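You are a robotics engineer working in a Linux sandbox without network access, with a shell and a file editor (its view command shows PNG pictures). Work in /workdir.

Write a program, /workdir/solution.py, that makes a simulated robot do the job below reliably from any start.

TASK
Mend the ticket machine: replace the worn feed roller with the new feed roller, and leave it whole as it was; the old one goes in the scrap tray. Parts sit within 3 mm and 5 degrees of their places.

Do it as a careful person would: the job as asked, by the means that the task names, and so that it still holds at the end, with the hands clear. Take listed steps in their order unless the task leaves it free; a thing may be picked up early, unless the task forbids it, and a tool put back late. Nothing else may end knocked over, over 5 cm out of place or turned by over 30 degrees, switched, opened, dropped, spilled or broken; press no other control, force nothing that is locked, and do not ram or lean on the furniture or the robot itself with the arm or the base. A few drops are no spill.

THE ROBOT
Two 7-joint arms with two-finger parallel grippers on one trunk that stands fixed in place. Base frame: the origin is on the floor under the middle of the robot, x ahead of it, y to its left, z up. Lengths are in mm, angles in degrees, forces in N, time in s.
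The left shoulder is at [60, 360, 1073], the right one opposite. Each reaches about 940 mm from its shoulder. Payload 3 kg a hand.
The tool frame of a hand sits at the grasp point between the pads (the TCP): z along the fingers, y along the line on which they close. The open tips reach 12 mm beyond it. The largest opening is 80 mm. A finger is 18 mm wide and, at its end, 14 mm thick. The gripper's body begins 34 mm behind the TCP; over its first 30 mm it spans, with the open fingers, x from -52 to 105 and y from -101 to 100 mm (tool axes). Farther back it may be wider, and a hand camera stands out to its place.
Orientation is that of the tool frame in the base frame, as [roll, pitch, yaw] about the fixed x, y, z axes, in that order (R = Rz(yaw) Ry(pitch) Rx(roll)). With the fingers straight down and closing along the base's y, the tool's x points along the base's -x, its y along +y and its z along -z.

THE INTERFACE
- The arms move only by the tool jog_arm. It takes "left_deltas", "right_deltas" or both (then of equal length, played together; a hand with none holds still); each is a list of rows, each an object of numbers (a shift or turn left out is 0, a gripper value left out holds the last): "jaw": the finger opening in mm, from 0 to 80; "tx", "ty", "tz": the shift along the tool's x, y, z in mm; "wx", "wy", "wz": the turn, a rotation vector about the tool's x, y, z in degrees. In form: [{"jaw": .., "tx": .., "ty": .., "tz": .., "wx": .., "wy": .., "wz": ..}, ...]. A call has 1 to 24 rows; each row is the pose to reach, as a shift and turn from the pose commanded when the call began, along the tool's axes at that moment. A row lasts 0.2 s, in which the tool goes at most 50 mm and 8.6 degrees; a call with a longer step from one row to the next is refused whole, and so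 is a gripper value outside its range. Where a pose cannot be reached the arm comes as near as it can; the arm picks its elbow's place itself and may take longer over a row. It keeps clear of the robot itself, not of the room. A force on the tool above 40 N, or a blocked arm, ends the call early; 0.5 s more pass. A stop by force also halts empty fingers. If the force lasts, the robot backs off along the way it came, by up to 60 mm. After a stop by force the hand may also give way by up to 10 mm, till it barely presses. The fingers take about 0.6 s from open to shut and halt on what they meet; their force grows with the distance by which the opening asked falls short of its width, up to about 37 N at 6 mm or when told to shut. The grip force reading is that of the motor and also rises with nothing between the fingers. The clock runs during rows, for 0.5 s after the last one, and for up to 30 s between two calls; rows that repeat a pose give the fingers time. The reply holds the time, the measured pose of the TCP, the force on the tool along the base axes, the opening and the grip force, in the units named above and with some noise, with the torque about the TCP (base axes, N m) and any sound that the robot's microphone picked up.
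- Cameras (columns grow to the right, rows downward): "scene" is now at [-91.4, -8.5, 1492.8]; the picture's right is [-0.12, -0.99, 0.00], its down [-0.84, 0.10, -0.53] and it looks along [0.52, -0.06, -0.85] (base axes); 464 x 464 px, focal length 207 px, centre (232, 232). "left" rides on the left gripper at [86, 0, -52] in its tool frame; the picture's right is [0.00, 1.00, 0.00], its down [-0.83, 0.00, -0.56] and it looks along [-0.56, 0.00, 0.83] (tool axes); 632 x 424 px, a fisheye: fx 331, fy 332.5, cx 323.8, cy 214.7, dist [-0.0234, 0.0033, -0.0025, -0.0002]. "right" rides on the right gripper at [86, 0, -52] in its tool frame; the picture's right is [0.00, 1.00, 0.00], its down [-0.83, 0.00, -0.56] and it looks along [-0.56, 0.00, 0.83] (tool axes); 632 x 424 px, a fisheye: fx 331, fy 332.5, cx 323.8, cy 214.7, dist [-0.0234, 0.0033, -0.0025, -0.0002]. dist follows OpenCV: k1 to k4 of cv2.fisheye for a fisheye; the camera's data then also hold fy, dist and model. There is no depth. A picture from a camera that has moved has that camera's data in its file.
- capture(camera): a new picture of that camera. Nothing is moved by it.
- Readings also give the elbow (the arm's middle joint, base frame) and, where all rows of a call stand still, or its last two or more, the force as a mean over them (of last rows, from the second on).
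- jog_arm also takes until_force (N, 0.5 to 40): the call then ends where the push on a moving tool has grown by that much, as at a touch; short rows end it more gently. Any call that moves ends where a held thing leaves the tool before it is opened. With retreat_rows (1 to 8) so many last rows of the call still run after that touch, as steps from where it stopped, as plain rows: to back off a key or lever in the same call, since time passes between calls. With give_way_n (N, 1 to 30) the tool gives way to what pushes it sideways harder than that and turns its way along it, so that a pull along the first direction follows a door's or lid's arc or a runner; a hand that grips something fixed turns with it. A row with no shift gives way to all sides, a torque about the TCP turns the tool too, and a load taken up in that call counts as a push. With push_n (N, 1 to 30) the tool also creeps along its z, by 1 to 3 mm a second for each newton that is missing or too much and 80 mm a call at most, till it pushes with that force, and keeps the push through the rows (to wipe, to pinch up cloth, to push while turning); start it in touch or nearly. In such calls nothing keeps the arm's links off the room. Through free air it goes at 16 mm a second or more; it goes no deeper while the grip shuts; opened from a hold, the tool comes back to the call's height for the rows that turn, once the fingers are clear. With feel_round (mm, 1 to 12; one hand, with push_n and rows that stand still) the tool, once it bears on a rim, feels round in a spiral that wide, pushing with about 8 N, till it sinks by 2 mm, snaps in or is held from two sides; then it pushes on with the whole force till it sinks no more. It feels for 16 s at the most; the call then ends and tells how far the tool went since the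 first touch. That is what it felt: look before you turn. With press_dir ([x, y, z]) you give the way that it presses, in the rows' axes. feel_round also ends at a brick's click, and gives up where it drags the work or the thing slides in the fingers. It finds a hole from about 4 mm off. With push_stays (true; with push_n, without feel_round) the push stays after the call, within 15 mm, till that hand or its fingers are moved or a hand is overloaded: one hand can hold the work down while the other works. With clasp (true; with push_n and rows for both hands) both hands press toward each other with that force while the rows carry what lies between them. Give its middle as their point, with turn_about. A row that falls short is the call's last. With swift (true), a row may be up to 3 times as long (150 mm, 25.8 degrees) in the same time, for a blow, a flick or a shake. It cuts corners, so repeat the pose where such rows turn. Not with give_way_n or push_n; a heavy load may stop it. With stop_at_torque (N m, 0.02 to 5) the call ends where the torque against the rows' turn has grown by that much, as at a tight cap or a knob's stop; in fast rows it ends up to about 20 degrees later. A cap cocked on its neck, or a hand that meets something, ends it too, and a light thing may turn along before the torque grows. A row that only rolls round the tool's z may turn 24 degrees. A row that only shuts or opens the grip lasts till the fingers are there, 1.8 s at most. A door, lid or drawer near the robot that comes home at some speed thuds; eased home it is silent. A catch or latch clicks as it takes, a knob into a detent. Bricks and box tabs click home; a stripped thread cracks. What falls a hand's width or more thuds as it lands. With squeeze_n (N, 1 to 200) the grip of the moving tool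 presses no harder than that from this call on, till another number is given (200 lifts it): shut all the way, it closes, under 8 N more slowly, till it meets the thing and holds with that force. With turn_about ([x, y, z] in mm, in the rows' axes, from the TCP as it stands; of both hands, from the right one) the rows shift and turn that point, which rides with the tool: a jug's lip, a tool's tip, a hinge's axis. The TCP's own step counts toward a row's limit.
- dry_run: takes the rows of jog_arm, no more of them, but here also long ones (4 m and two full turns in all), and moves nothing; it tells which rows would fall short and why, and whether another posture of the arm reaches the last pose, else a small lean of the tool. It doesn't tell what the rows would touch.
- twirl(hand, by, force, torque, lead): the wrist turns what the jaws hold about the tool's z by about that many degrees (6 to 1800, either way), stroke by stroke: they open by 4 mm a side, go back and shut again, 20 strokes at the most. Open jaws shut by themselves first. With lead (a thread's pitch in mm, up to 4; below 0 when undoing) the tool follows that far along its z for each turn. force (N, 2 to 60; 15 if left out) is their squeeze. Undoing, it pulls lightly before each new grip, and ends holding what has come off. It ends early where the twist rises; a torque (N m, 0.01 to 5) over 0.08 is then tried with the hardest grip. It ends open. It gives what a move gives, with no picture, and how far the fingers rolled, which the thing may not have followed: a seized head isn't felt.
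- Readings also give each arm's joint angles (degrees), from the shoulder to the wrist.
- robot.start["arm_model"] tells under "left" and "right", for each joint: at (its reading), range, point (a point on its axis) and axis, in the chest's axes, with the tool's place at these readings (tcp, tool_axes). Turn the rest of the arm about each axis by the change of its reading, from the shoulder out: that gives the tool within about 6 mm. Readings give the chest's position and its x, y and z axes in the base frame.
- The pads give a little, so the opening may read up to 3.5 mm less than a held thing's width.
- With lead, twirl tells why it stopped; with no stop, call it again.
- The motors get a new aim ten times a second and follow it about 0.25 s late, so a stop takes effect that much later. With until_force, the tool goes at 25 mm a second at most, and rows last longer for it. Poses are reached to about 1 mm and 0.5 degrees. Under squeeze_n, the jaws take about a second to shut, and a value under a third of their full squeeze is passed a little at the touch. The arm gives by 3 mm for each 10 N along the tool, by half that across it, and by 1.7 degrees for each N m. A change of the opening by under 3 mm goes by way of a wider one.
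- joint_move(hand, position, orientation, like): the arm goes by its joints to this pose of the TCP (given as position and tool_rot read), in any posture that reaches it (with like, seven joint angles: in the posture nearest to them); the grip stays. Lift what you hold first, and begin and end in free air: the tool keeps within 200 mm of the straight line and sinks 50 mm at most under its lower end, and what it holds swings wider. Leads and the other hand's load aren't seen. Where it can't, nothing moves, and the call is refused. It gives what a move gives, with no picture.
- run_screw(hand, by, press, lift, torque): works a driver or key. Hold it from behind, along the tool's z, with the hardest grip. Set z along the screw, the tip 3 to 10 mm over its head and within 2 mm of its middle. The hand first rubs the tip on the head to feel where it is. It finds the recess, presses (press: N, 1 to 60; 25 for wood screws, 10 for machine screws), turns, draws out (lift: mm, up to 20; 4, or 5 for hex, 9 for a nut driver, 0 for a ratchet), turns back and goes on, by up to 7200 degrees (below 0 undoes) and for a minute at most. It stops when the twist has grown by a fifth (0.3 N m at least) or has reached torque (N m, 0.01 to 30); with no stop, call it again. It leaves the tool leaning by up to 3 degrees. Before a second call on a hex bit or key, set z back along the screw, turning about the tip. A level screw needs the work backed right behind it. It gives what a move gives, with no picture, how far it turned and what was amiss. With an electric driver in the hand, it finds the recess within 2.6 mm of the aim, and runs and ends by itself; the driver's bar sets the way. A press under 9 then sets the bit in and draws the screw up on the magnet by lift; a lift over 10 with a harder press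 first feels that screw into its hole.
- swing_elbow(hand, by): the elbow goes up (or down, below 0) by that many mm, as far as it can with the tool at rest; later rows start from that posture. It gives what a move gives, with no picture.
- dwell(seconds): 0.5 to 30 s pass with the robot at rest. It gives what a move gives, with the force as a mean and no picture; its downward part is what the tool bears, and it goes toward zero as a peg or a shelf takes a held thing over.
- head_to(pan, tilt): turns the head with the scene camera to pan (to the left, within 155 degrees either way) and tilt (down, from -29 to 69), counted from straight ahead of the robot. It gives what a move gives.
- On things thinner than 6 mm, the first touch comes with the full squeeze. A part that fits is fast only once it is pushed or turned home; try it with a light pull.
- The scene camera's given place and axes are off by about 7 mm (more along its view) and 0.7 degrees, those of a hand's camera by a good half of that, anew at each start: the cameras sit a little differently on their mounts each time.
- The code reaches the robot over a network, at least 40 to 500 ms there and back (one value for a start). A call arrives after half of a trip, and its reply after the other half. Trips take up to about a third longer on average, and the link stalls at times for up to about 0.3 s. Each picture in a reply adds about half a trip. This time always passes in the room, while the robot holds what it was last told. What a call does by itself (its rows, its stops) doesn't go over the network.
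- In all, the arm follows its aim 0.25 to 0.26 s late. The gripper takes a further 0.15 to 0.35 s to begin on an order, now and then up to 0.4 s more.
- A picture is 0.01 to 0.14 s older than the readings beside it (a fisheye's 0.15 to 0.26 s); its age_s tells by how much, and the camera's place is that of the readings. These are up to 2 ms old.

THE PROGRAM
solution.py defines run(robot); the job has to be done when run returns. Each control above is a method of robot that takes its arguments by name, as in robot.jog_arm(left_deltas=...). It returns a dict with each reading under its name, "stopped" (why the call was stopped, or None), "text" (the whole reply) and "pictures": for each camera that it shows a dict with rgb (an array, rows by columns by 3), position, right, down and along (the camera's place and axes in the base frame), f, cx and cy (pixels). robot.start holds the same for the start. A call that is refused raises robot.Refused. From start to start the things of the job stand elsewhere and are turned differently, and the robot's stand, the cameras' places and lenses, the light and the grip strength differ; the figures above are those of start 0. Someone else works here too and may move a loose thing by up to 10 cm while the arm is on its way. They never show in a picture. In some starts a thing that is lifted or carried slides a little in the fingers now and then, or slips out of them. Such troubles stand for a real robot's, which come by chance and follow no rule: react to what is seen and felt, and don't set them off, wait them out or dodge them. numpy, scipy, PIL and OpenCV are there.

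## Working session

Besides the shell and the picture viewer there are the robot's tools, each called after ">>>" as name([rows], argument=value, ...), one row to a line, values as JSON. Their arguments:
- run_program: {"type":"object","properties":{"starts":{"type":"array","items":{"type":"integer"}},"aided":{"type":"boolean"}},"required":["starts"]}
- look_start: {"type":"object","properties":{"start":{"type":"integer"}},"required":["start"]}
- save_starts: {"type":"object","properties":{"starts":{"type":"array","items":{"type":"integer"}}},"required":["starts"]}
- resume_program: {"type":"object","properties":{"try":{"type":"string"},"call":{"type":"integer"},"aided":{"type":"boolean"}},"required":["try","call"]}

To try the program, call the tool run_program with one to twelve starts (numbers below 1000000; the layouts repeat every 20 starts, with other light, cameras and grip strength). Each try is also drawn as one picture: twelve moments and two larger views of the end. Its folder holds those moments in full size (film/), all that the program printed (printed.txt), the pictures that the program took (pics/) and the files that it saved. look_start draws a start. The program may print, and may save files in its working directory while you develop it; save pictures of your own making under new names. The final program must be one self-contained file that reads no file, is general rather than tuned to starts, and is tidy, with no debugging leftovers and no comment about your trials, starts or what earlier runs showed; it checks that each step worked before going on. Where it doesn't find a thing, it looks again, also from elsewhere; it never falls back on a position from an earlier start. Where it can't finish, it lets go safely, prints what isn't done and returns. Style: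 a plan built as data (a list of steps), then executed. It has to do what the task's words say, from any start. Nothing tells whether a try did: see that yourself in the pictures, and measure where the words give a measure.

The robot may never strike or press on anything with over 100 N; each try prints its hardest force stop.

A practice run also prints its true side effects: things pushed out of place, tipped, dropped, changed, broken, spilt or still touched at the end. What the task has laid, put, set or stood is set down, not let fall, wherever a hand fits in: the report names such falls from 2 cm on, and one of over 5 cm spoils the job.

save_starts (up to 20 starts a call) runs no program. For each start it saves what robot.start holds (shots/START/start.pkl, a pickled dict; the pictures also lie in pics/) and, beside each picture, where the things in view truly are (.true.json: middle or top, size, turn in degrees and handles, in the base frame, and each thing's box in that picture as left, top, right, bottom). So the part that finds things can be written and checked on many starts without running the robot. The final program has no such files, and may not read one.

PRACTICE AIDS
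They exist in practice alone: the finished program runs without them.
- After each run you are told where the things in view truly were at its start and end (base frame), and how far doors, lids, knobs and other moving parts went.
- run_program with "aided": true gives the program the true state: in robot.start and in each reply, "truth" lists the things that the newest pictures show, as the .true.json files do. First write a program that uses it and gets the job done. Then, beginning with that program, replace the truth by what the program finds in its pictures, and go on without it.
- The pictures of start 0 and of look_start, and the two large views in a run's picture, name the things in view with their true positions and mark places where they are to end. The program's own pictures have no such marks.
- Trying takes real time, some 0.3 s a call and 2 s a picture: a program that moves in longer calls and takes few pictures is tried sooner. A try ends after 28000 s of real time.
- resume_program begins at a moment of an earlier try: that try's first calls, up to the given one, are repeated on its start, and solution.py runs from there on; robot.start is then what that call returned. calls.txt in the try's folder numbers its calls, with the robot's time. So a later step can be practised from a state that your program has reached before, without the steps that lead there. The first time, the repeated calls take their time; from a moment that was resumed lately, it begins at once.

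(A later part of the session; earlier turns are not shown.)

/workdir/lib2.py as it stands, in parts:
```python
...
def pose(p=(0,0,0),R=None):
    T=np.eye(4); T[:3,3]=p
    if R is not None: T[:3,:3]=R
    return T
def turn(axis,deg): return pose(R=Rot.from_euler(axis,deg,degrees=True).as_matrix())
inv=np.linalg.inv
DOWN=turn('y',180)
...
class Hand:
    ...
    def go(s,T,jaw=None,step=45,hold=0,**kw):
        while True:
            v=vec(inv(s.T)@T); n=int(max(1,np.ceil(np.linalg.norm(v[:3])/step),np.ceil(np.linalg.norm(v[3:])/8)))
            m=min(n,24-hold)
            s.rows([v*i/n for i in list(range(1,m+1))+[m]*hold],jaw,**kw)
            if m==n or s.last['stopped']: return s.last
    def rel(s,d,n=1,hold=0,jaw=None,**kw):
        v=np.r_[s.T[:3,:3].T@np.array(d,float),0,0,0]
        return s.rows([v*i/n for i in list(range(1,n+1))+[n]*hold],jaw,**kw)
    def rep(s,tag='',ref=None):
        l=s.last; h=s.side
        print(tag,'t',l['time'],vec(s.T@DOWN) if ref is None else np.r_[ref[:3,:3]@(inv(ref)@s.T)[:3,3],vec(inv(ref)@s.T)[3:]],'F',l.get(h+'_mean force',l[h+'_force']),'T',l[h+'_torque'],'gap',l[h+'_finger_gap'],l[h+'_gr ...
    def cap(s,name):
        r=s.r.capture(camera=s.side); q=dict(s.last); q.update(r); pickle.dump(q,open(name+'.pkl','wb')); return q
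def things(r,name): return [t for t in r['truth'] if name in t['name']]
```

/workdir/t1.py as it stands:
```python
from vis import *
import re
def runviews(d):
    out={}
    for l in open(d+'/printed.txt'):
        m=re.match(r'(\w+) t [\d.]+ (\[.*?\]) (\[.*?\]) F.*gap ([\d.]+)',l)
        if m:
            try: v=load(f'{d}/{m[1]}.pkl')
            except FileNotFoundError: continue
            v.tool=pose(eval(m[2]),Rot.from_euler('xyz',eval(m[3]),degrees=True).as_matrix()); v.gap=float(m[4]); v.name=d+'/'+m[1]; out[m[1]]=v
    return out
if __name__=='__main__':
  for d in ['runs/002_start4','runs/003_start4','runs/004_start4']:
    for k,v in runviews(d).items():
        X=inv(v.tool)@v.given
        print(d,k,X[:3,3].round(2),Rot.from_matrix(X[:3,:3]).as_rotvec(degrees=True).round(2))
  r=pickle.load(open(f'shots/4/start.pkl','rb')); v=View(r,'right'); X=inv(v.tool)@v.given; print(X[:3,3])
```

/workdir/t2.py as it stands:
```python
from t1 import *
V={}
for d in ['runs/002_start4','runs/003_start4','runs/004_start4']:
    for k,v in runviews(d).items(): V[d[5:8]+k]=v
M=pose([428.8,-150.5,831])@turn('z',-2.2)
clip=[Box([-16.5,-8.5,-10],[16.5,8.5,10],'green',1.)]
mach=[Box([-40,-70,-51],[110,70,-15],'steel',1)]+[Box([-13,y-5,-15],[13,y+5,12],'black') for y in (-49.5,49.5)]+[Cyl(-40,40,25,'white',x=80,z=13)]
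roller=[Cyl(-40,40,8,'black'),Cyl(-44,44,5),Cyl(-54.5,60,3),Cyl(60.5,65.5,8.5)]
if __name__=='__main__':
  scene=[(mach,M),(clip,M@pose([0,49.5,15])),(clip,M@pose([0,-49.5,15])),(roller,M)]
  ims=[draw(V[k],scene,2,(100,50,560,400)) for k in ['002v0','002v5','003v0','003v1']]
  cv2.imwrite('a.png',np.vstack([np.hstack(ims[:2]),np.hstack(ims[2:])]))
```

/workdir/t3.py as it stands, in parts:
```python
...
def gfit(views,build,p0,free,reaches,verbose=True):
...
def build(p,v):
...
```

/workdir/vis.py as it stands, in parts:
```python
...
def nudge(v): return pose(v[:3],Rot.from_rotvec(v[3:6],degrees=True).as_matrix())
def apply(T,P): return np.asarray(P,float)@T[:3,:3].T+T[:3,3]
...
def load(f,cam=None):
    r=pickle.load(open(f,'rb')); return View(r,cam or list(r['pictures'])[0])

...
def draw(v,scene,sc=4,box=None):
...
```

```bash
cd /workdir; cat $(ls -d runs/* | tail -1)/printed.txt
```

```text
a t 6.5 [ 2.4   0.2   2.7  -0.   -0.4  -0.15] F [-0.8, 0.2, -0.3] T [0.02, 0.0, -0.04] gap 29.6 0.1 stop None {}
wait t 8.0 [ 1.9   0.6   2.8  -0.   -0.4  -0.15] F [-0.15, -0.1, -0.05] T [0.0, 0.01, 0.03] gap 29.6 0.0 stop None {}
wait t 9.4 [ 1.9   0.7   2.8  -0.   -0.4  -0.15] F [-0.34, 0.07, 0.18] T [-0.04, -0.02, 0.0] gap 29.6 0.0 stop None {}
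corr t 10.7 [-0.6  -0.1  -1.7   0.1   0.1  -0.15] F [0.1, 0.4, 0.3] T [-0.02, 0.02, 0.04] gap 29.6 0.1 stop None {}
corr t 12.0 [ 1.1   0.7  -0.3   0.1   0.1  -0.15] F [0.2, -0.4, -0.1] T [0.0, 0.0, 0.0] gap 29.6 0.0 stop None {}
corr t 13.3 [-0.3  -0.5  -0.3  -0.5   0.1   0.35] F [-0.1, 0.2, -0.2] T [0.01, 0.02, 0.03] gap 29.6 0.0 stop None {}
corr t 14.6 [-0.6  -0.7  -0.3  -0.   -0.4  -0.15] F [0.0, 0.0, 0.0] T [0.0, -0.05, -0.03] gap 29.6 0.0 stop None {}
paper t 18.7 [ 0.2  -0.6   3.6  -0.2   0.1  -0.15] F [0.1, 0.1, 0.6] T [-0.02, 0.0, -0.02] gap 29.6 0.0 stop stopped in row 16 (left hand): the force on the tool changed by as much as was asked; the commanded pose now lies on the row's line, as far along as the tool got {}
time: 18.7
left_position: [429.0, -151.1, 834.6]
left_tool_rot: [179.8, -0.1, 87.8]
left_force: [0.1, 0.1, 0.6]
left_torque: [-0.02, 0.0, -0.02]
left_finger_gap: 29.6
left_grip_force: 0.0
left_joint angles: [40.6, 33.9, 14.2, 108.8, -12.9, 38.7, -29.7]
left_elbow: [230.2, 187.4, 1293.4]
right_position: [397.1, -518.9, 1148.2]
right_tool_rot: [-180.0, 0.0, -180.0]
right_force: [0.7, 0.7, -0.6]
right_torque: [-0.01, 0.01, -0.02]
right_finger_gap: 80.0
right_grip_force: 0.1
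right_joint angles: [-12.8, -34.4, -10.2, 139.6, -6.0, 74.4, -19.6]
right_elbow: [-51.5, -351.0, 1378.7]
left joints allow a turn about the tool's z of: [200.0, -190.0]
chest position: [-0.0, 0.3, 1073.0]
chest axes: [[1.0, 0.0, 0.0], [0.0, 1.0, 0.0], [0.0, 0.0, 1.0]]
head pan, tilt: [-0.8, 58.5]
stopped in row 16 (left hand): the force on the tool changed by as much as was asked; the commanded pose now lies on the row's line, as far along as the tool got
paper t 20.2 [ 0.6   0.1   4.2   0.2  -0.   -0.05] F [0.36, -0.31, 0.81] T [0.01, -0.07, -0.02] gap 29.6 0.0 stop None {}
deck t 29.9 [-28.9   -0.1    1.2   -0.1   -0.1    0.15] F [1.2, 0.9, 0.5] T [0.01, -0.01, 0.01] gap 5.6 0.1 stop stopped in row 19 (left hand): the force on the tool changed by as much as was asked; the commanded pose now lies on the row's line, as far along as the tool got {}
deck t 31.4 [-28.9    0.7    1.3   -0.1   -0.2    0.15] F [0.15, 0.1, -0.12] T [-0.01, 0.02, -0.02] gap 5.6 0.0 stop None {}
c t 37.0 [-1.73 -0.06  1.2   0.1  -0.1  -0.05] F [-0.6, -0.2, -0.5] T [0.02, -0.05, -0.01] gap 49.9 0.1 stop None {}
corr t 38.3 [ 0.47  0.74  0.7   0.2  -0.2  -0.05] F [-0.4, -0.3, 0.5] T [-0.02, -0.02, 0.01] gap 49.9 0.1 stop None {}
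corr t 39.5 [ 0.67  0.44 -0.1  -0.1   0.2  -0.05] F [0.4, 0.1, 0.7] T [-0.04, 0.03, 0.01] gap 49.9 0.0 stop None {}
grip t 42.0 [ 0.17  0.54 -0.1   0.    0.2  -0.05] F [-1.67, 0.47, 0.31] T [-0.01, -0.01, -0.03] gap 32.4 38.3 stop None {}
up t 44.8 [-0.4 -0.8 13.6  0.  -0.   0. ] F [1.0, -0.3, 0.0] T [0.01, 0.0, -0.03] gap 32.4 38.3 stop None {'heard': 'pop'}
over 0 0 t 48.7 [ 0.1  0.4  8.3 -0.1 -0.   0. ] F [0.2, 0.2, -1.6] T [0.01, 0.03, 0.02] gap 32.4 38.2 stop None {}
touch t 51.7 [ 0.1  0.   0.1  0.  -0.   0. ] F [-0.4, -0.8, -0.9] T [-0.02, 0.0, 0.01] gap 32.4 38.1 stop stopped in row 11 (left hand): the force on the tool changed by as much as was asked; the commanded pose now lies on the row's line, as far along as the tool got {'heard': 'snap'}
hold t 53.1 [ 0.1  0.1  0.1 -0.   0.   0.1] F [-1.92, -2.84, -2.55] T [-0.04, 0.04, 0.03] gap 32.4 38.1 stop None {}
push t 55.4 [ 0.1  0.   0.1  0.  -0.   0. ] F [-1.0, -0.2, -0.1] T [0.03, 0.03, -0.03] gap 32.4 37.6 stop stopped in row 7 (left hand): the force on the tool changed by as much as was asked; the commanded pose now lies on the row's line, as far along as the tool got {}
hold t 56.9 [ 0.1  0.1  0.1 -0.  -0.1  0.1] F [-1.4, -1.69, -0.01] T [-0.01, 0.05, -0.01] gap 32.4 37.8 stop None {}
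up t 59.1 [ 0.3  1.2 13.6 -0.1 -0.   0. ] F [-0.3, 0.1, 0.0] T [-0.03, -0.01, 0.02] gap 32.4 37.9 stop None {'heard': 'pop'}
over 1 0 t 63.0 [ 1.1  0.   9.3 -0.1 -0.   0. ] F [0.5, 0.3, 0.3] T [0.02, -0.01, -0.03] gap 32.4 37.9 stop None {}
touch t 65.2 [ 1.4  0.5  5.9 -0.1 -0.   0. ] F [0.9, -0.2, 0.7] T [-0.01, 0.03, 0.0] gap 32.4 37.9 stop stopped in row 7 (left hand): the force on the tool changed by as much as was asked; the commanded pose now lies on the row's line, as far along as the tool got {}
hold t 66.6 [ 1.4  0.4  5.9 -0.1 -0.   0. ] F [-0.04, 0.32, 0.57] T [0.03, 0.03, 0.01] gap 32.4 38.2 stop None {}
push t 68.6 [ 1.1 -0.3  5.6 -0.1 -0.   0. ] F [-0.1, -0.8, 1.6] T [-0.01, 0.04, 0.01] gap 32.4 38.3 stop stopped in row 5 (left hand): the force on the tool changed by as much as was asked; the commanded pose now lies on the row's line, as far along as the tool got {}
hold t 70.1 [ 1.1 -0.3  5.6  0.  -0.   0. ] F [-0.22, 0.04, 1.33] T [0.02, 0.01, 0.0] gap 32.4 38.0 stop None {}
up t 72.4 [ 1.   0.3 20.1 -0.1 -0.   0. ] F [-0.2, 0.0, 0.1] T [0.01, -0.04, -0.02] gap 32.4 38.0 stop None {}
over 0 1 t 76.2 [ 0.3  1.2  9.4 -0.1 -0.   0. ] F [0.1, 0.1, 0.2] T [-0.01, -0.01, 0.03] gap 32.4 38.1 stop None {}
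touch t 78.0 [ 0.4  1.1  5.9 -0.1 -0.   0. ] F [-0.2, 0.5, 0.1] T [0.01, 0.03, 0.02] gap 32.4 37.9 stop stopped in row 5 (left hand): the force on the tool changed by as much as was asked; the commanded pose now lies on the row's line, as far along as the tool got {}
hold t 79.6 [ 0.5  1.1  5.9 -0.1 -0.   0. ] F [0.17, -0.08, 0.71] T [-0.03, -0.04, -0.02] gap 32.4 38.1 stop None {}
push t 81.7 [ 0.6  1.   5.9 -0.1 -0.   0. ] F [0.2, 1.3, 0.9] T [0.03, 0.02, -0.02] gap 32.4 37.7 stop stopped in row 6 (left hand): the force on the tool changed by as much as was asked; the commanded pose now lies on the row's line, as far along as the tool got {}
hold t 83.1 [ 0.6  0.9  5.9 -0.1 -0.   0. ] F [0.05, 0.28, 0.73] T [-0.01, 0.01, -0.01] gap 32.4 38.3 stop None {}
up t 85.4 [ 0.6  1.5 18.5 -0.1 -0.   0. ] F [-0.2, -0.4, -0.2] T [0.03, 0.02, 0.01] gap 32.4 38.1 stop None {}
over 0 -2 t 89.2 [-0.7 -2.1  8.9 -0.1 -0.   0. ] F [0.0, 0.5, -0.3] T [-0.02, -0.01, -0.01] gap 32.4 37.8 stop None {}
touch t 91.4 [-0.5 -1.9  5.8 -0.1 -0.   0. ] F [-0.5, -0.3, -0.7] T [0.04, 0.04, 0.02] gap 32.4 37.9 stop stopped in row 6 (left hand): the force on the tool changed by as much as was asked; the commanded pose now lies on the row's line, as far along as the tool got {}
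hold t 92.9 [-0.4 -1.9  5.8 -0.1 -0.   0. ] F [0.06, 0.1, 0.36] T [0.02, -0.03, 0.0] gap 32.4 37.7 stop None {}
push t 95.3 [ 0.3 -2.7  5.9 -0.1 -0.   0. ] F [-0.2, -0.2, 0.9] T [0.04, -0.03, -0.01] gap 32.4 38.4 stop stopped in row 7 (left hand): the force on the tool changed by as much as was asked; the commanded pose now lies on the row's line, as far along as the tool got {}
hold t 96.8 [ 0.4 -2.7  5.9 -0.1 -0.   0. ] F [-0.24, -0.34, 0.71] T [0.02, -0.01, 0.0] gap 32.4 38.0 stop None {}
up t 99.1 [ 0.4 -2.1 19.  -0.1 -0.   0. ] F [-0.4, -0.6, -0.6] T [-0.01, -0.02, 0.0] gap 32.4 37.7 stop None {}
over 2 0 t 103.0 [1.6 0.2 8.5 0.4 0.  0. ] F [-0.8, 0.4, -0.5] T [-0.02, 0.01, 0.02] gap 32.4 37.8 stop None {}
touch t 105.5 [ 2.4 -0.3  5.8  0.4  0.   0. ] F [-0.2, 0.2, 0.1] T [0.0, 0.02, -0.03] gap 32.4 37.7 stop stopped in row 8 (left hand): the force on the tool changed by as much as was asked; the commanded pose now lies on the row's line, as far along as the tool got {}
hold t 106.9 [ 2.4 -0.3  5.8  0.4  0.   0. ] F [-0.32, 0.1, 0.47] T [0.01, 0.04, -0.02] gap 32.4 38.2 stop None {}
push t 109.0 [ 2.5 -0.4  5.8  0.4  0.   0. ] F [-0.7, 0.9, 1.3] T [-0.03, 0.04, -0.01] gap 32.4 37.7 stop stopped in row 6 (left hand): the force on the tool changed by as much as was asked; the commanded pose now lies on the row's line, as far along as the tool got {}
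hold t 110.5 [ 1.9 -0.4  5.8  0.4  0.1 -0. ] F [0.92, 1.79, 0.74] T [0.0, -0.03, 0.02] gap 32.4 38.1 stop None {}
```

```bash
cd /workdir; cat runs/006_start4/calls.txt | sed -n 18,32p; cat > e6.py <<'E'
def run(robot):
    L=Hand(robot,'left')
    M=pose([428.8,-150.5,831])@turn('z',-2.35); G=turn('z',-90)@DOWN
    C=M@pose([0,49.5,20])@G; C=pose([.17,.54,-.1])@C
    for dx,dy,fr,pn in [(1,0,2,8),(0,1,2,8),(0,-2,3,8),(1.5,1.5,3,8),(-1,-1,3,4),(-1,1,2,4)]:
        L.rel([0,0,14],7); L.rep('up',C)
        T=pose([dx,dy,9])@C
        for i in range(2): L.go(T,hold=1)
        L.rep('over %g %g'%(dx,dy),C)
        L.rel([0,0,-12],12,until_force=4); L.rep('touch',C)
        L.rel([0,0,0],hold=2,push_n=pn,feel_round=fr); L.rep('feel',C); print(L.last['text'].split('head pan')[1])
    L.cap('f')
E
cat lib2.py e6.py > solution.py
```

```text
18 35.9 s jog_arm
19 37.0 s jog_arm
20 38.3 s jog_arm
21 39.5 s jog_arm
22 39.9 s capture
23 42.0 s jog_arm
24 42.3 s capture
25 44.8 s jog_arm
26 46.1 s jog_arm
27 47.4 s jog_arm
28 48.7 s jog_arm
29 51.7 s jog_arm
30 53.1 s jog_arm
31 55.4 s jog_arm
32 56.9 s jog_arm
```

>>> resume_program(try="runs/006_start4", call=24, aided=true)

```text
start 4: the program ran to its end; ended at 120 s after 31 calls; force stops 1, the hardest at 40 N; side effects: kiosk clip0 is still touched; picture: runs/007_start4/film.png
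truly, at the start (base frame, mm): ticket machine middle [464.0, -152.0, 824.0], turned -92.0 degrees; new feed roller middle [462.0, -46.0, 799.0], turned -90.0 degrees; bearing clip middle [431.0, -101.0, 846.0], turned -92.0 degrees; bearing clip middle [427.0, -200.0, 846.0], turned -92.0 degrees; worn feed roller middle [428.0, -145.0, 831.0], turned -2.0 degrees; kiosk scrap top [467.0, 45.0, 784.0], turned -71.0 degrees; rubber stamp middle [710.0, -410.0, 909.0], turned -80.0 degrees; parcel scale tare button middle [626.0, -200.0, 844.0], slid to -0.0 (shut 0.0, open 2.0); scrap tray middle [467.0, 45.0, 791.0], turned -71.0 degrees; ink pad middle [730.0, -550.0, 878.0], turned -90.0 degrees; parcel scale middle [745.0, -140.0, 970.0], turned -90.0 degrees; marker pen middle [650.0, -720.0, 879.0], turned -20.0 degrees
truly, at the end (base frame, mm): ticket machine middle [463.0, -151.0, 824.0], turned -93.0 degrees; new feed roller middle [462.0, -46.0, 799.0], turned -90.0 degrees; bearing clip middle [431.0, -100.0, 846.0], turned -93.0 degrees; bearing clip middle [426.0, -199.0, 846.0], turned -93.0 degrees; worn feed roller middle [428.0, -144.0, 831.0], turned -3.0 degrees; kiosk scrap top [467.0, 45.0, 784.0], turned -71.0 degrees; scrap tray middle [467.0, 45.0, 791.0], turned -71.0 degrees; parcel scale tare button middle [626.0, -200.0, 844.0], slid to -0.0 (shut 0.0, open 2.0); parcel scale middle [745.0, -140.0, 970.0], turned -90.0 degrees; rubber stamp middle [710.0, -410.0, 909.0], turned -80.0 degrees; ink pad middle [730.0, -550.0, 878.0], turned -90.0 degrees; marker pen middle [650.0, -720.0, 879.0], turned -20.0 degrees
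truly, parts that move: parcel scale tare button slides from 0 (shut) to 2 (open) mm: -0 at the start, -0 to -0 on the way, -0 at the end
bears again, or is held from two sides; the commanded pose is now the measured one
up t 94.3 [-0.4   0.6  14.   -0.4  -0.    0.25] F [-0.9, -0.1, 0.9] T [-0.01, 0.01, 0.01] gap 32.6 37.9 stop None {'heard': 'pop', 'stops so far': '1, the hardest at 40 N'}
over -1 -1 t 96.8 [-0.8  -0.9   8.7   0.1  -0.   -0.15] F [0.2, 0.7, -0.4] T [-0.01, -0.02, 0.01] gap 32.6 37.9 stop None {'stops so far': '1, the hardest at 40 N'}
touch t 99.0 [-0.2  -1.6   6.3   0.1  -0.   -0.25] F [1.0, 0.7, 0.5] T [0.0, -0.03, 0.01] gap 32.6 37.9 stop stopped in row 6 (left hand): the force on the tool changed by as much as was asked; the commanded pose now lies on the row's line, as far along as the tool got {'stops so far': '1, the hardest at 40 N'}
feel t 103.9 [-0.2   1.3   0.5  -0.3   0.   -0.15] F [-0.64, 0.16, 3.3] T [-0.02, -0.05, 0.0] gap 32.6 38.4 stop stopped in row 3 (left hand): it sank and bears again, or is held from two sides; the commanded pose is now the measured one {'the left tool went since the first touch': [-0.1, 2.6, -5.7], 'heard': 'snap', 'stops so far': '1, the hardest at 40 N'}
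, tilt: [-0.8, 58.5]
heard: snap
stops so far: 1, the hardest at 40 N
stopped in row 3 (left hand): it sank and bears again, or is held from two sides; the commanded pose is now the measured one
up t 106.2 [ 0.    0.9  14.1  -0.2   0.   -0.15] F [0.2, -0.9, -0.4] T [-0.03, 0.0, 0.01] gap 32.6 37.4 stop None {'heard': 'pop', 'stops so far': '1, the hardest at 40 N'}
over -1 1 t 108.8 [-1.    0.8   8.7  -0.2   0.   -0.15] F [-0.5, 0.2, -0.7] T [-0.01, 0.01, 0.03] gap 32.6 37.7 stop None {'stops so far': '1, the hardest at 40 N'}
touch t 111.0 [-0.9  -0.3   6.1  -0.2   0.   -0.15] F [-0.6, -0.1, 0.9] T [-0.01, 0.02, -0.08] gap 32.6 37.8 stop stopped in row 7 (left hand): the force on the tool changed by as much as was asked; the commanded pose now lies on the row's line, as far along as the tool got {'stops so far': '1, the hardest at 40 N'}
feel t 119.5 [-0.4   1.1   0.4  -0.3  -0.1   0.65] F [0.13, 0.45, 3.66] T [0.01, -0.01, 0.0] gap 32.6 37.9 stop stopped in row 3 (left hand): it sank and bears again, or is held from two sides; the commanded pose is now the measured one {'the left tool went since the first touch': [1.4, 0.7, -5.7], 'heard': 'snap', 'stops so far': '1, the hardest at 40 N'}
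, tilt: [-0.8, 58.5]
heard: snap
stops so far: 1, the hardest at 40 N
stopped in row 3 (left hand): it sank and bears again, or is held from two sides; the commanded pose is now the measured one
```

```bash
cd /workdir; cut -c1-330 $(ls -d runs/* | tail -1)/printed.txt
```

```text
up t 43.9 [ 0.5  -1.6  13.9  -0.4  -0.1  -0.05] F [0.2, -0.3, 0.3] T [0.0, 0.02, 0.0] gap 32.6 38.2 stop None {'heard': 'pop', 'stops so far': '1, the hardest at 40 N'}
over 1 0 t 46.4 [ 1.4  -0.2   8.4   0.1  -0.1  -0.05] F [1.1, 0.0, 0.3] T [-0.03, 0.0, 0.02] gap 32.6 37.8 stop None {'stops so far': '1, the hardest at 40 N'}
touch t 48.5 [ 1.3  -0.5   6.    0.1  -0.1  -0.05] F [0.4, 0.0, 0.6] T [0.0, 0.0, 0.03] gap 32.6 38.1 stop stopped in row 6 (left hand): the force on the tool changed by as much as was asked; the commanded pose now lies on the row's line, as far along as the tool got {'stops so far': '1, the hardest at 40 N'}
feel t 52.8 [-0.2   0.4   0.6  -0.4  -0.1   0.05] F [0.42, 1.44, 6.6] T [-0.02, -0.02, 0.03] gap 32.6 37.5 stop stopped in row 3 (left hand): it sank and bears again, or is held from two sides; the commanded pose is now the measured one {'the left tool went since the first touch': [-1.6, 0.7, -5.3], 'heard': 'snap', 'stops so fa
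, tilt: [-0.8, 58.5]
heard: snap
stops so far: 1, the hardest at 40 N
stopped in row 3 (left hand): it sank and bears again, or is held from two sides; the commanded pose is now the measured one
up t 55.0 [ 0.3   0.2  14.7  -0.3  -0.1   0.05] F [0.5, 0.8, -0.6] T [-0.03, 0.01, -0.01] gap 32.6 37.7 stop None {'heard': 'pop', 'stops so far': '1, the hardest at 40 N'}
over 0 1 t 57.5 [ 0.3   0.8   8.9   0.2  -0.1   0.05] F [0.8, 0.4, -0.8] T [0.01, 0.0, -0.03] gap 32.6 38.1 stop None {'stops so far': '1, the hardest at 40 N'}
touch t 59.5 [ 0.4   0.9   6.3   0.2  -0.1   0.05] F [-0.8, -0.2, 0.9] T [-0.02, 0.01, -0.01] gap 32.6 38.3 stop stopped in row 5 (left hand): the force on the tool changed by as much as was asked; the commanded pose now lies on the row's line, as far along as the tool got {'stops so far': '1, the hardest at 40 N'}
feel t 61.8 [-0.1   0.5   0.6  -0.4  -0.    0.15] F [-1.2, 0.82, 4.62] T [-0.03, -0.01, 0.02] gap 32.6 38.0 stop stopped in row 3 (left hand): it sank and bears again, or is held from two sides; the commanded pose is now the measured one {'the left tool went since the first touch': [-0.3, -0.1, -0.8], 'heard': 'snap', 'stops so 
, tilt: [-0.8, 58.5]
heard: snap
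stops so far: 1, the hardest at 40 N
stopped in row 3 (left hand): it sank and bears again, or is held from two sides; the commanded pose is now the measured one
up t 64.0 [-0.3   0.1  14.1  -0.4  -0.    0.15] F [-0.5, 0.2, -0.4] T [-0.01, 0.0, 0.0] gap 32.6 37.7 stop None {'heard': 'pop', 'stops so far': '1, the hardest at 40 N'}
over 0 -2 t 66.6 [ 0.7  -2.2   9.2   0.1   0.    0.15] F [0.0, 0.3, -0.2] T [0.01, 0.03, 0.02] gap 32.6 37.8 stop None {'stops so far': '1, the hardest at 40 N'}
touch t 68.8 [ 0.8  -3.6   6.3   0.1   0.    0.15] F [0.1, -0.8, 1.1] T [0.01, -0.05, -0.01] gap 32.6 38.3 stop stopped in row 6 (left hand): the force on the tool changed by as much as was asked; the commanded pose now lies on the row's line, as far along as the tool got {'stops so far': '1, the hardest at 40 N'}
feel t 78.6 [-0.2   0.6   0.6  -0.3  -0.    0.05] F [-0.52, 0.23, 7.5] T [-0.03, -0.07, 0.02] gap 32.6 38.1 stop stopped in row 3 (left hand): it sank and bears again, or is held from two sides; the commanded pose is now the measured one {'the left tool went since the first touch': [-1.0, 4.3, -5.5], 'heard': 'snap', 'stops so f
, tilt: [-0.8, 58.5]
heard: snap
stops so far: 1, the hardest at 40 N
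stopped in row 3 (left hand): it sank and bears again, or is held from two sides; the commanded pose is now the measured one
up t 80.9 [ 0.   -0.3  14.   -0.3   0.   -0.05] F [-1.0, -0.3, -0.1] T [-0.01, 0.02, 0.0] gap 32.6 38.0 stop None {'heard': 'pop', 'stops so far': '1, the hardest at 40 N'}
over 1.5 1.5 t 83.4 [ 1.2   1.2   9.2   0.2  -0.   -0.05] F [0.5, -0.6, -0.6] T [0.01, -0.03, -0.03] gap 32.6 37.6 stop None {'stops so far': '1, the hardest at 40 N'}
touch t 85.8 [ 1.2   1.3   6.1   0.2  -0.   -0.05] F [0.1, 0.6, 0.6] T [0.03, -0.05, 0.04] gap 32.6 38.1 stop stopped in row 8 (left hand): the force on the tool changed by as much as was asked; the commanded pose now lies on the row's line, as far along as the tool got {'stops so far': '1, the hardest at 40 N'}
feel t 91.9 [-0.3   0.9   0.5  -0.4  -0.    0.35] F [-0.28, -1.62, 6.98] T [-0.03, 0.0, -0.01] gap 32.6 37.5 stop stopped in row 3 (left hand): it sank and bears again, or is held from two sides; the commanded pose is now the measured one {'the left tool went since the first touch': [-1.5, -0.4, -5.5], 'heard': 'snap', 'stops so
, tilt: [-0.8, 58.5]
heard: snap
stops so far: 1, the hardest at 40 N
stopped in row 3 (left hand): it sank and bears again, or is held from two sides; the commanded pose is now the measured one
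up t 94.3 [-0.4   0.6  14.   -0.4  -0.    0.25] F [-0.9, -0.1, 0.9] T [-0.01, 0.01, 0.01] gap 32.6 37.9 stop None {'heard': 'pop', 'stops so far': '1, the hardest at 40 N'}
over -1 -1 t 96.8 [-0.8  -0.9   8.7   0.1  -0.   -0.15] F [0.2, 0.7, -0.4] T [-0.01, -0.02, 0.01] gap 32.6 37.9 stop None {'stops so far': '1, the hardest at 40 N'}
touch t 99.0 [-0.2  -1.6   6.3   0.1  -0.   -0.25] F [1.0, 0.7, 0.5] T [0.0, -0.03, 0.01] gap 32.6 37.9 stop stopped in row 6 (left hand): the force on the tool changed by as much as was asked; the commanded pose now lies on the row's line, as far along as the tool got {'stops so far': '1, the hardest at 40 N'}
feel t 103.9 [-0.2   1.3   0.5  -0.3   0.   -0.15] F [-0.64, 0.16, 3.3] T [-0.02, -0.05, 0.0] gap 32.6 38.4 stop stopped in row 3 (left hand): it sank and bears again, or is held from two sides; the commanded pose is now the measured one {'the left tool went since the first touch': [-0.1, 2.6, -5.7], 'heard': 'snap', 'stops so f
, tilt: [-0.8, 58.5]
heard: snap
stops so far: 1, the hardest at 40 N
stopped in row 3 (left hand): it sank and bears again, or is held from two sides; the commanded pose is now the measured one
up t 106.2 [ 0.    0.9  14.1  -0.2   0.   -0.15] F [0.2, -0.9, -0.4] T [-0.03, 0.0, 0.01] gap 32.6 37.4 stop None {'heard': 'pop', 'stops so far': '1, the hardest at 40 N'}
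over -1 1 t 108.8 [-1.    0.8   8.7  -0.2   0.   -0.15] F [-0.5, 0.2, -0.7] T [-0.01, 0.01, 0.03] gap 32.6 37.7 stop None {'stops so far': '1, the hardest at 40 N'}
touch t 111.0 [-0.9  -0.3   6.1  -0.2   0.   -0.15] F [-0.6, -0.1, 0.9] T [-0.01, 0.02, -0.08] gap 32.6 37.8 stop stopped in row 7 (left hand): the force on the tool changed by as much as was asked; the commanded pose now lies on the row's line, as far along as the tool got {'stops so far': '1, the hardest at 40 N'}
feel t 119.5 [-0.4   1.1   0.4  -0.3  -0.1   0.65] F [0.13, 0.45, 3.66] T [0.01, -0.01, 0.0] gap 32.6 37.9 stop stopped in row 3 (left hand): it sank and bears again, or is held from two sides; the commanded pose is now the measured one {'the left tool went since the first touch': [1.4, 0.7, -5.7], 'heard': 'snap', 'stops so far
, tilt: [-0.8, 58.5]
heard: snap
stops so far: 1, the hardest at 40 N
stopped in row 3 (left hand): it sank and bears again, or is held from two sides; the commanded pose is now the measured one
```

```bash
cd /workdir; cat > t4.py <<'E'
from t3 import *
p=pickle.load(open('p4.pkl','rb'))
mount=nudge([p[k] for k in m])
def b2(q,v):
    M=pose([p['x'],p['y'],p['z']])@turn('z',p['yaw'])
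    N=pose([q['nx'],q['ny'],q['nz']])@turn('z',q['nyaw'])
    roller=[Cyl(-q['rl'],q['rl'],q['rr'],'rubber'),Cyl(-q['cl'],q['cl'],q['cr'],q.get('w')),Cyl(-54.5,q['g0'],3),Cyl(q['g0'],q['g1'],q['gr'],q.get('w'))]
    cr=[Box([-13,-55,-19],[13,55,-16])]+[Box([a,y-4,-16],[b,y+4,4]) for y in (-49.5,49.5) for a,b in ((-13,-4),(4,13))]
    Tr=pose([q['tx'],q['ty'],780])@turn('z',q['tyaw'])
    tray=[Box([-q['tw'],-q['tl'],0],[q['tw'],q['tl'],q['th']],'red',2)]
    sc=build(p,v)[0]
    sc=[([type(s).__new__(type(s)) for s in so],T) for so,T in sc]
    for (so,_),(so0,_) in zip(sc,build(p,v)[0]):
        for a,b in zip(so,so0): a.__dict__.update(b.__dict__); a.look=None
    extra=[Cyl(38,57,7,x=29,z=-3),Cyl(60.5,65.5,8.5,x=15.5,z=-2),Box([60,41,-11],[100,44,25]),Box([60,-44,-11],[100,-41,25])]
    return sc+[(roller+cr,N),(tray,Tr),(extra,M)],mount
q=dict(nx=466.5,ny=-45,nz=799,nyaw=90,rl=40,rr=8,cl=44,cr=5,g0=60.5,g1=65.5,gr=8.5,tx=466,ty=46,tyaw=-71,tw=33,tl=80,th=22)
views=[V[k] for k in ['002v0','002v2','002v3','002v5','002v7','002v8']]
q=gfit(views,b2,q,['nx','ny','nz','nyaw','rl','rr','tx','ty','tyaw','tw','tl','th'],[6,4,2,2])
q['w']='white'
q=gfit(views,b2,q,['nx','ny','nz','nyaw','rl','rr','cl','cr','g0','g1','gr'],[3,2,2])
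ims=[]
for k,box in [('002v7',(150,60,450,360)),('002v8',(170,110,470,410)),('002v5',(250,40,550,340)),('003v1',(100,110,400,410))]:
    sc,V[k].mount=b2(q,V[k]); ims.append(draw(V[k],sc,3,box))
cv2.imwrite('a.png',np.vstack([np.hstack(ims[:2]),np.hstack(ims[2:4])]))
E
time python3 t4.py
```

```text
runs/002_start4/v0 71 med|r| 0.25 mean -0.16
runs/002_start4/v2 92 med|r| 0.26 mean 0.23
runs/002_start4/v3 95 med|r| 0.23 mean 0.12
runs/002_start4/v5 47 med|r| 0.20 mean 0.05
runs/002_start4/v7 70 med|r| 0.59 mean -0.29
runs/002_start4/v8 68 med|r| 0.49 mean -0.41
{'nx': (466.01, 0.03), 'ny': (-45.09, 0.03), 'nz': (798.61, 0.06), 'nyaw': (89.97, 0.05), 'rl': (38.64, 0.03), 'rr': (8.31, 0.02), 'tx': (465.99, 0.05), 'ty': (45.86, 0.08), 'tyaw': (-71.18, 0.04), 'tw': (31.52, 0.05), 'tl': (78.63, 0.07), 'th': (23.96, 0.12)}
runs/002_start4/v0 118 med|r| 0.22 mean -0.12
runs/002_start4/v2 157 med|r| 0.25 mean 0.12
runs/002_start4/v3 154 med|r| 0.22 mean 0.13
runs/002_start4/v5 110 med|r| 0.30 mean 0.06
runs/002_start4/v7 142 med|r| 0.37 mean -0.06
runs/002_start4/v8 141 med|r| 0.38 mean -0.20
{'nx': (466.04, 0.02), 'ny': (-45.15, 0.02), 'nz': (798.79, 0.03), 'nyaw': (90.01, 0.02), 'rl': (38.61, 0.03), 'rr': (8.32, 0.02), 'cl': (43.03, 0.03), 'cr': (5.11, 0.05), 'g0': (60.02, 0.04), 'g1': (64.76, 0.04), 'gr': (7.52, 0.02)}
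real	0m9.120s
user	0m7.524s
sys	0m0.767s
```

View /workdir/a.png

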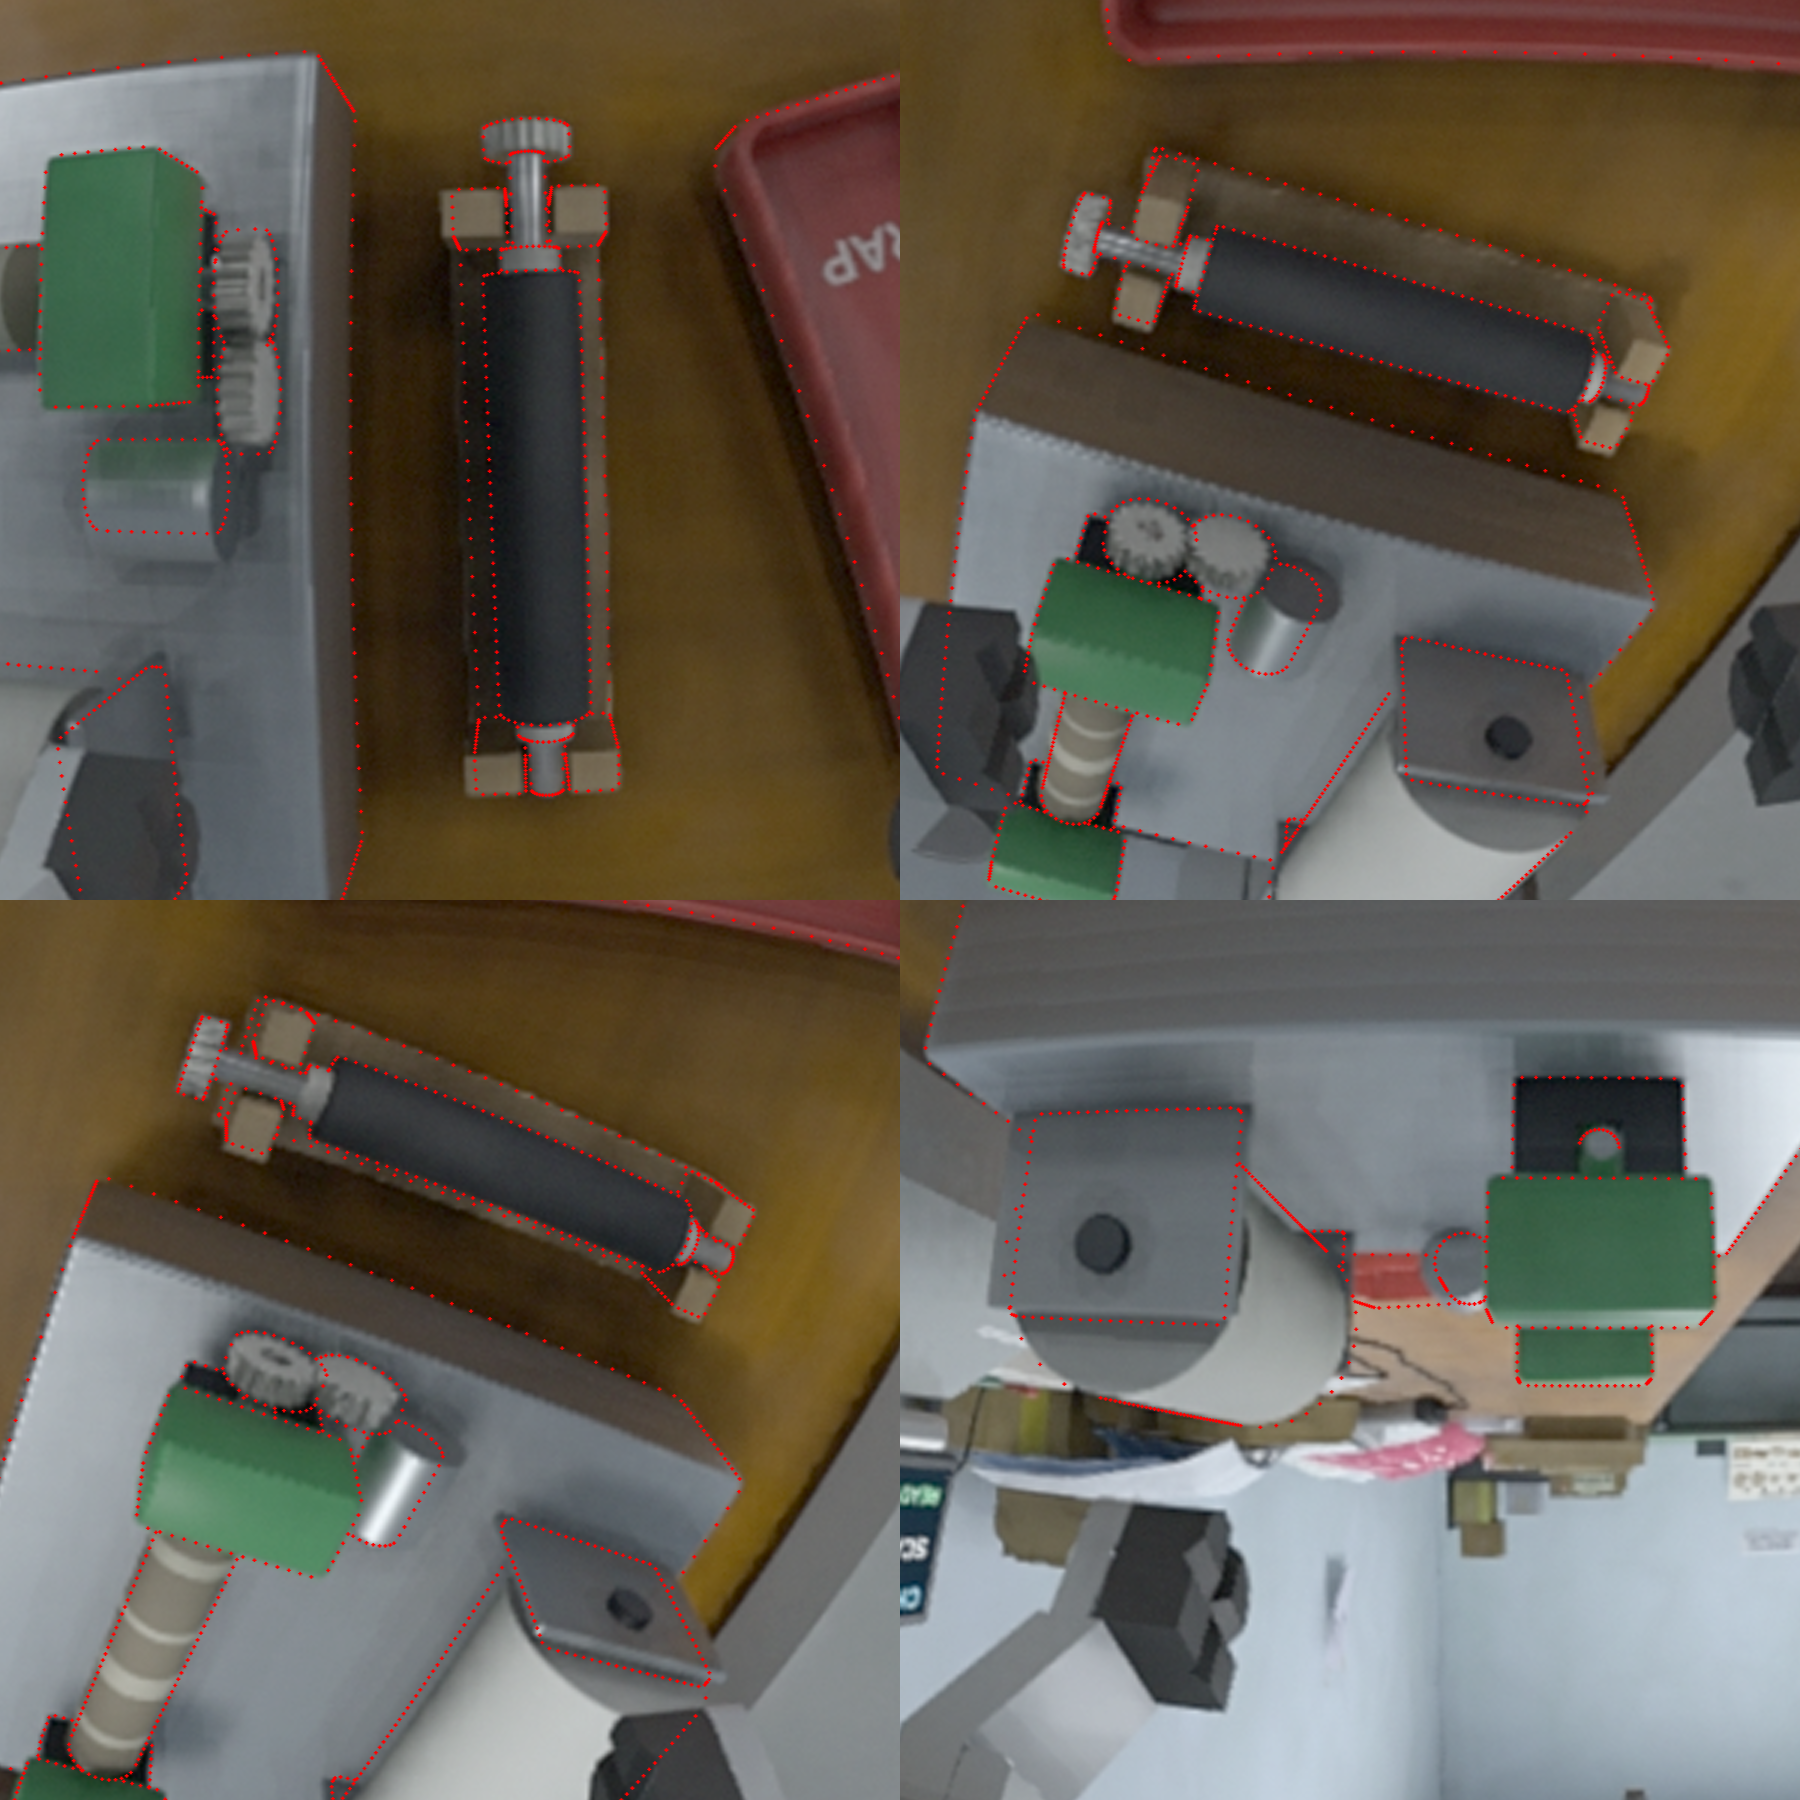

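```bash
cd /workdir; cat > t5.py <<'E'
from t2 import *
import json
# constant offset between the camera's given place and the tool's reading
A=[];B=[]
for k,v in V.items():
    if k in('004u0','004u1'): continue
    A.append(np.c_[np.eye(3),v.tool[:3,:3]]); B.append(v.given[:3,3]-v.tool[:3,3])
x,*_=np.linalg.lstsq(np.vstack(A),np.concatenate(B),rcond=None); print(x.round(2),(np.vstack(A)@x-np.concatenate(B)).std())
print(Rot.from_matrix([ (inv(v.tool)@v.given)[:3,:3] for v in V.values()]).mean().as_matrix().round(4))
def sdf(so,P):
    if isinstance(so,Box): q=np.maximum(so.lo-P,P-so.hi)
    else: q=np.c_[np.hypot(P[:,0]-so.c[0],P[:,2]-so.c[2])-so.r,np.maximum(so.y0-P[:,1],P[:,1]-so.y1)]
    return np.linalg.norm(np.maximum(q,0),axis=1)+np.minimum(q.max(1),0)
def skin(b,step=5):
    g=np.meshgrid(*[np.linspace(l,h,int((h-l)/step)+2) for l,h in zip(b.lo,b.hi)]); P=np.stack(g,-1).reshape(-1,3)
    return P[sdf(b,P)>-1e-6]
g=13
H=np.vstack([skin(b) for b in [Box([-9,g,-10],[9,g+14,12]),Box([-9,-g-14,-10],[9,-g,12]),Box([-11,g,-34],[11,g+26,-16]),Box([-11,-g-26,-34],[11,-g,-16]),Box([-22,-101,-70],[22,101,-34]),Box([-52,-17,-70],[-22,17,-45]),Box([72,-14,-70],[105,14,-40])]])
print(len(H))
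mach=[Box([-40,-70,-51],[110,70,-11])]+[Box([-13,y-5,-11],[13,y+5,11]) for y in (-49.5,49.5)]+[Cyl(-40,40,25,x=82,z=13),Cyl(38,59,8.5,x=31,z=-3),Cyl(60,65,8,x=15.5,z=-2),Box([60,41,-11],[104,44,24])]
for i in range(20):
    T={t['name']:t for t in json.load(open(f'shots/{i}/pics/000_scene.true.json'))['things']}
    t=T['ticket machine']; M=pose(t['centre'][:2]+[831])@turn('z',t['yaw']+90)@pose([-35,0,0])
    N=pose(T['new feed roller']['centre'])@turn('z',90)@pose([0,-5,0])
    t=T['scrap tray']; Tr=pose(t['centre'][:2]+[780])@turn('z',t['yaw'])
    sc=[(mach,M),([Box([-33,-80,0],[33,80,22])],Tr),([Box([-2000,-2000,0],[2000,2000,780])],np.eye(4)),([Box([-14,-54,-19],[14,54,-16]),Box([-14,45,-19],[14,54,4]),Box([-14,-54,-19],[14,-45,4])],N)]
    res=[]
    for s in (-20,-10,0,10,20,28):
        for a in range(-3,25,3):
            G=N@pose([0,s,0])@turn('y',a)@turn('z',-90)@turn('y',180)@pose([0,0,-5]); W=apply(G,H)
            res.append((round(min(sdf(so,apply(inv(T_),W)).min() for sos,T_ in sc for so in sos),1),s,a))
    res.sort(reverse=True); print(i,(inv(M)@N)[:3,3].round(),res[:3],'s=0:',[r for r in res if r[1]==0][0])
E
python3 t5.py | sed 's/np.float64//g'
```

```text
[-9.300e-01  1.170e+00 -3.600e-01  8.636e+01 -3.000e-02 -5.210e+01] 0.14534503766544452
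[[-3.000e-04 -8.270e-01 -5.621e-01]
 [ 1.000e+00  1.000e-04 -6.000e-04]
 [ 5.000e-04 -5.621e-01  8.270e-01]]
2568
0 [ 53. 111. -32.] [((4.8), 28, 15), ((3.1), 28, 12), ((2.9), 28, 18)] s=0: ((-2.8), 0, 21)
1 [ 48. 107. -32.] [((4.8), 28, 15), ((4.6), 20, 15), ((4.5), 28, 12)] s=0: ((-2.8), 0, 21)
2 [ 46. 114. -32.] [((6.1), 20, 9), ((6.0), 28, 9), ((5.8), 28, 12)] s=0: ((2.1), 0, 18)
3 [ 33. 119. -32.] [((6.7), 28, 9), ((6.7), 20, 9), ((6.7), 10, 9)] s=0: ((6.7), 0, 9)
4 [ 34. 106. -32.] [((5.8), 28, 12), ((5.8), 20, 12), ((5.8), 10, 12)] s=0: ((2.9), 0, 18)
5 [ 40. 126. -32.] [((6.7), 28, 9), ((5.8), 28, 12), ((4.8), 28, 15)] s=0: ((2.9), 0, 18)
6 [ 23. 120. -32.] [((6.7), 28, 9), ((6.7), 20, 9), ((6.7), 10, 9)] s=0: ((6.7), 0, 9)
7 [ 25. 133. -32.] [((6.7), 28, 9), ((6.7), 20, 9), ((6.7), 10, 9)] s=0: ((6.5), 0, 9)
8 [ 68. 116. -32.] [((4.8), 28, 15), ((2.9), 28, 18), ((2.5), 28, 12)] s=0: ((-2.8), 0, 21)
9 [ -0. 116. -32.] [((6.4), -20, 9), ((6.1), -10, 9), ((6.0), 28, 9)] s=0: ((6.0), 0, 9)
10 [ 19. 116. -32.] [((6.0), 0, 9), ((5.9), 28, 9), ((5.9), 20, 9)] s=0: ((6.0), 0, 9)
11 [ 28. 112. -32.] [((5.8), 28, 12), ((5.8), 20, 12), ((5.8), 10, 12)] s=0: ((2.9), 0, 18)
12 [ 33. 105. -32.] [((5.5), 10, 12), ((5.3), 28, 12), ((5.3), 20, 12)] s=0: ((3.6), 0, 18)
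13 [  6. 115. -32.] [((5.9), 28, 9), ((5.9), 20, 9), ((5.9), 10, 9)] s=0: ((5.9), 0, 9)
14 [ 54. 108. -32.] [((4.1), 28, 15), ((2.9), 28, 18), ((1.9), 28, 12)] s=0: ((-2.8), 0, 21)
15 [ 56. 120. -32.] [((4.8), 28, 15), ((3.1), 28, 12), ((2.9), 28, 18)] s=0: ((-1.6), 0, 18)
16 [ 75. 117. -32.] [((3.1), 28, 15), ((2.9), 28, 18), ((1.5), 20, 18)] s=0: ((-2.8), 0, 21)
17 [ 67. 124. -32.] [((4.6), 28, 15), ((2.9), 28, 18), ((2.9), 20, 18)] s=0: ((-0.8), 0, 18)
18 [ 24. 119. -32.] [((5.9), 20, 9), ((5.9), 10, 9), ((5.8), 28, 12)] s=0: ((3.2), 0, 15)
19 [-11. 114. -32.] [((6.0), -20, 9), ((5.9), 28, 9), ((5.9), 20, 9)] s=0: ((5.9), 0, 9)
```

```bash
cd /workdir; cat > e7.py <<'E'
CAMERA=pose([86.4,0,-52.3],[[0,-.827,-.5622],[1,0,0],[0,-.5622,.827]])
def eye(target,yaw,pitch,dist):
    return pose(target)@turn('z',yaw)@turn('y',pitch-55.8)@DOWN@pose(R=CAMERA[:3,:3])@pose([0,0,-dist])@inv(CAMERA)
def run(robot):
    L=Hand(robot,'left'); R=Hand(robot,'right')
    R.go(pose([400,-520,1150])@DOWN)
    t=things(robot.start,'ticket machine')[0]; y=t['yaw']+90
    M=pose(t['centre'][:2]+[831])@turn('z',y)@pose([-35,0,0]); c=M[:3,3]
    for i,T in enumerate([eye(c+[20,110,-51],0,90,340),eye(c,y,90,190),eye(c,y,40,200),eye(c,y-90,60,190),eye(c+[20,260,-51],0,90,300)]):
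        L.go(T,hold=1); L.rep('w%d'%i); L.cap('w%d'%i)
E
cat lib2.py e7.py > solution.py
```

```text
(no output)
```

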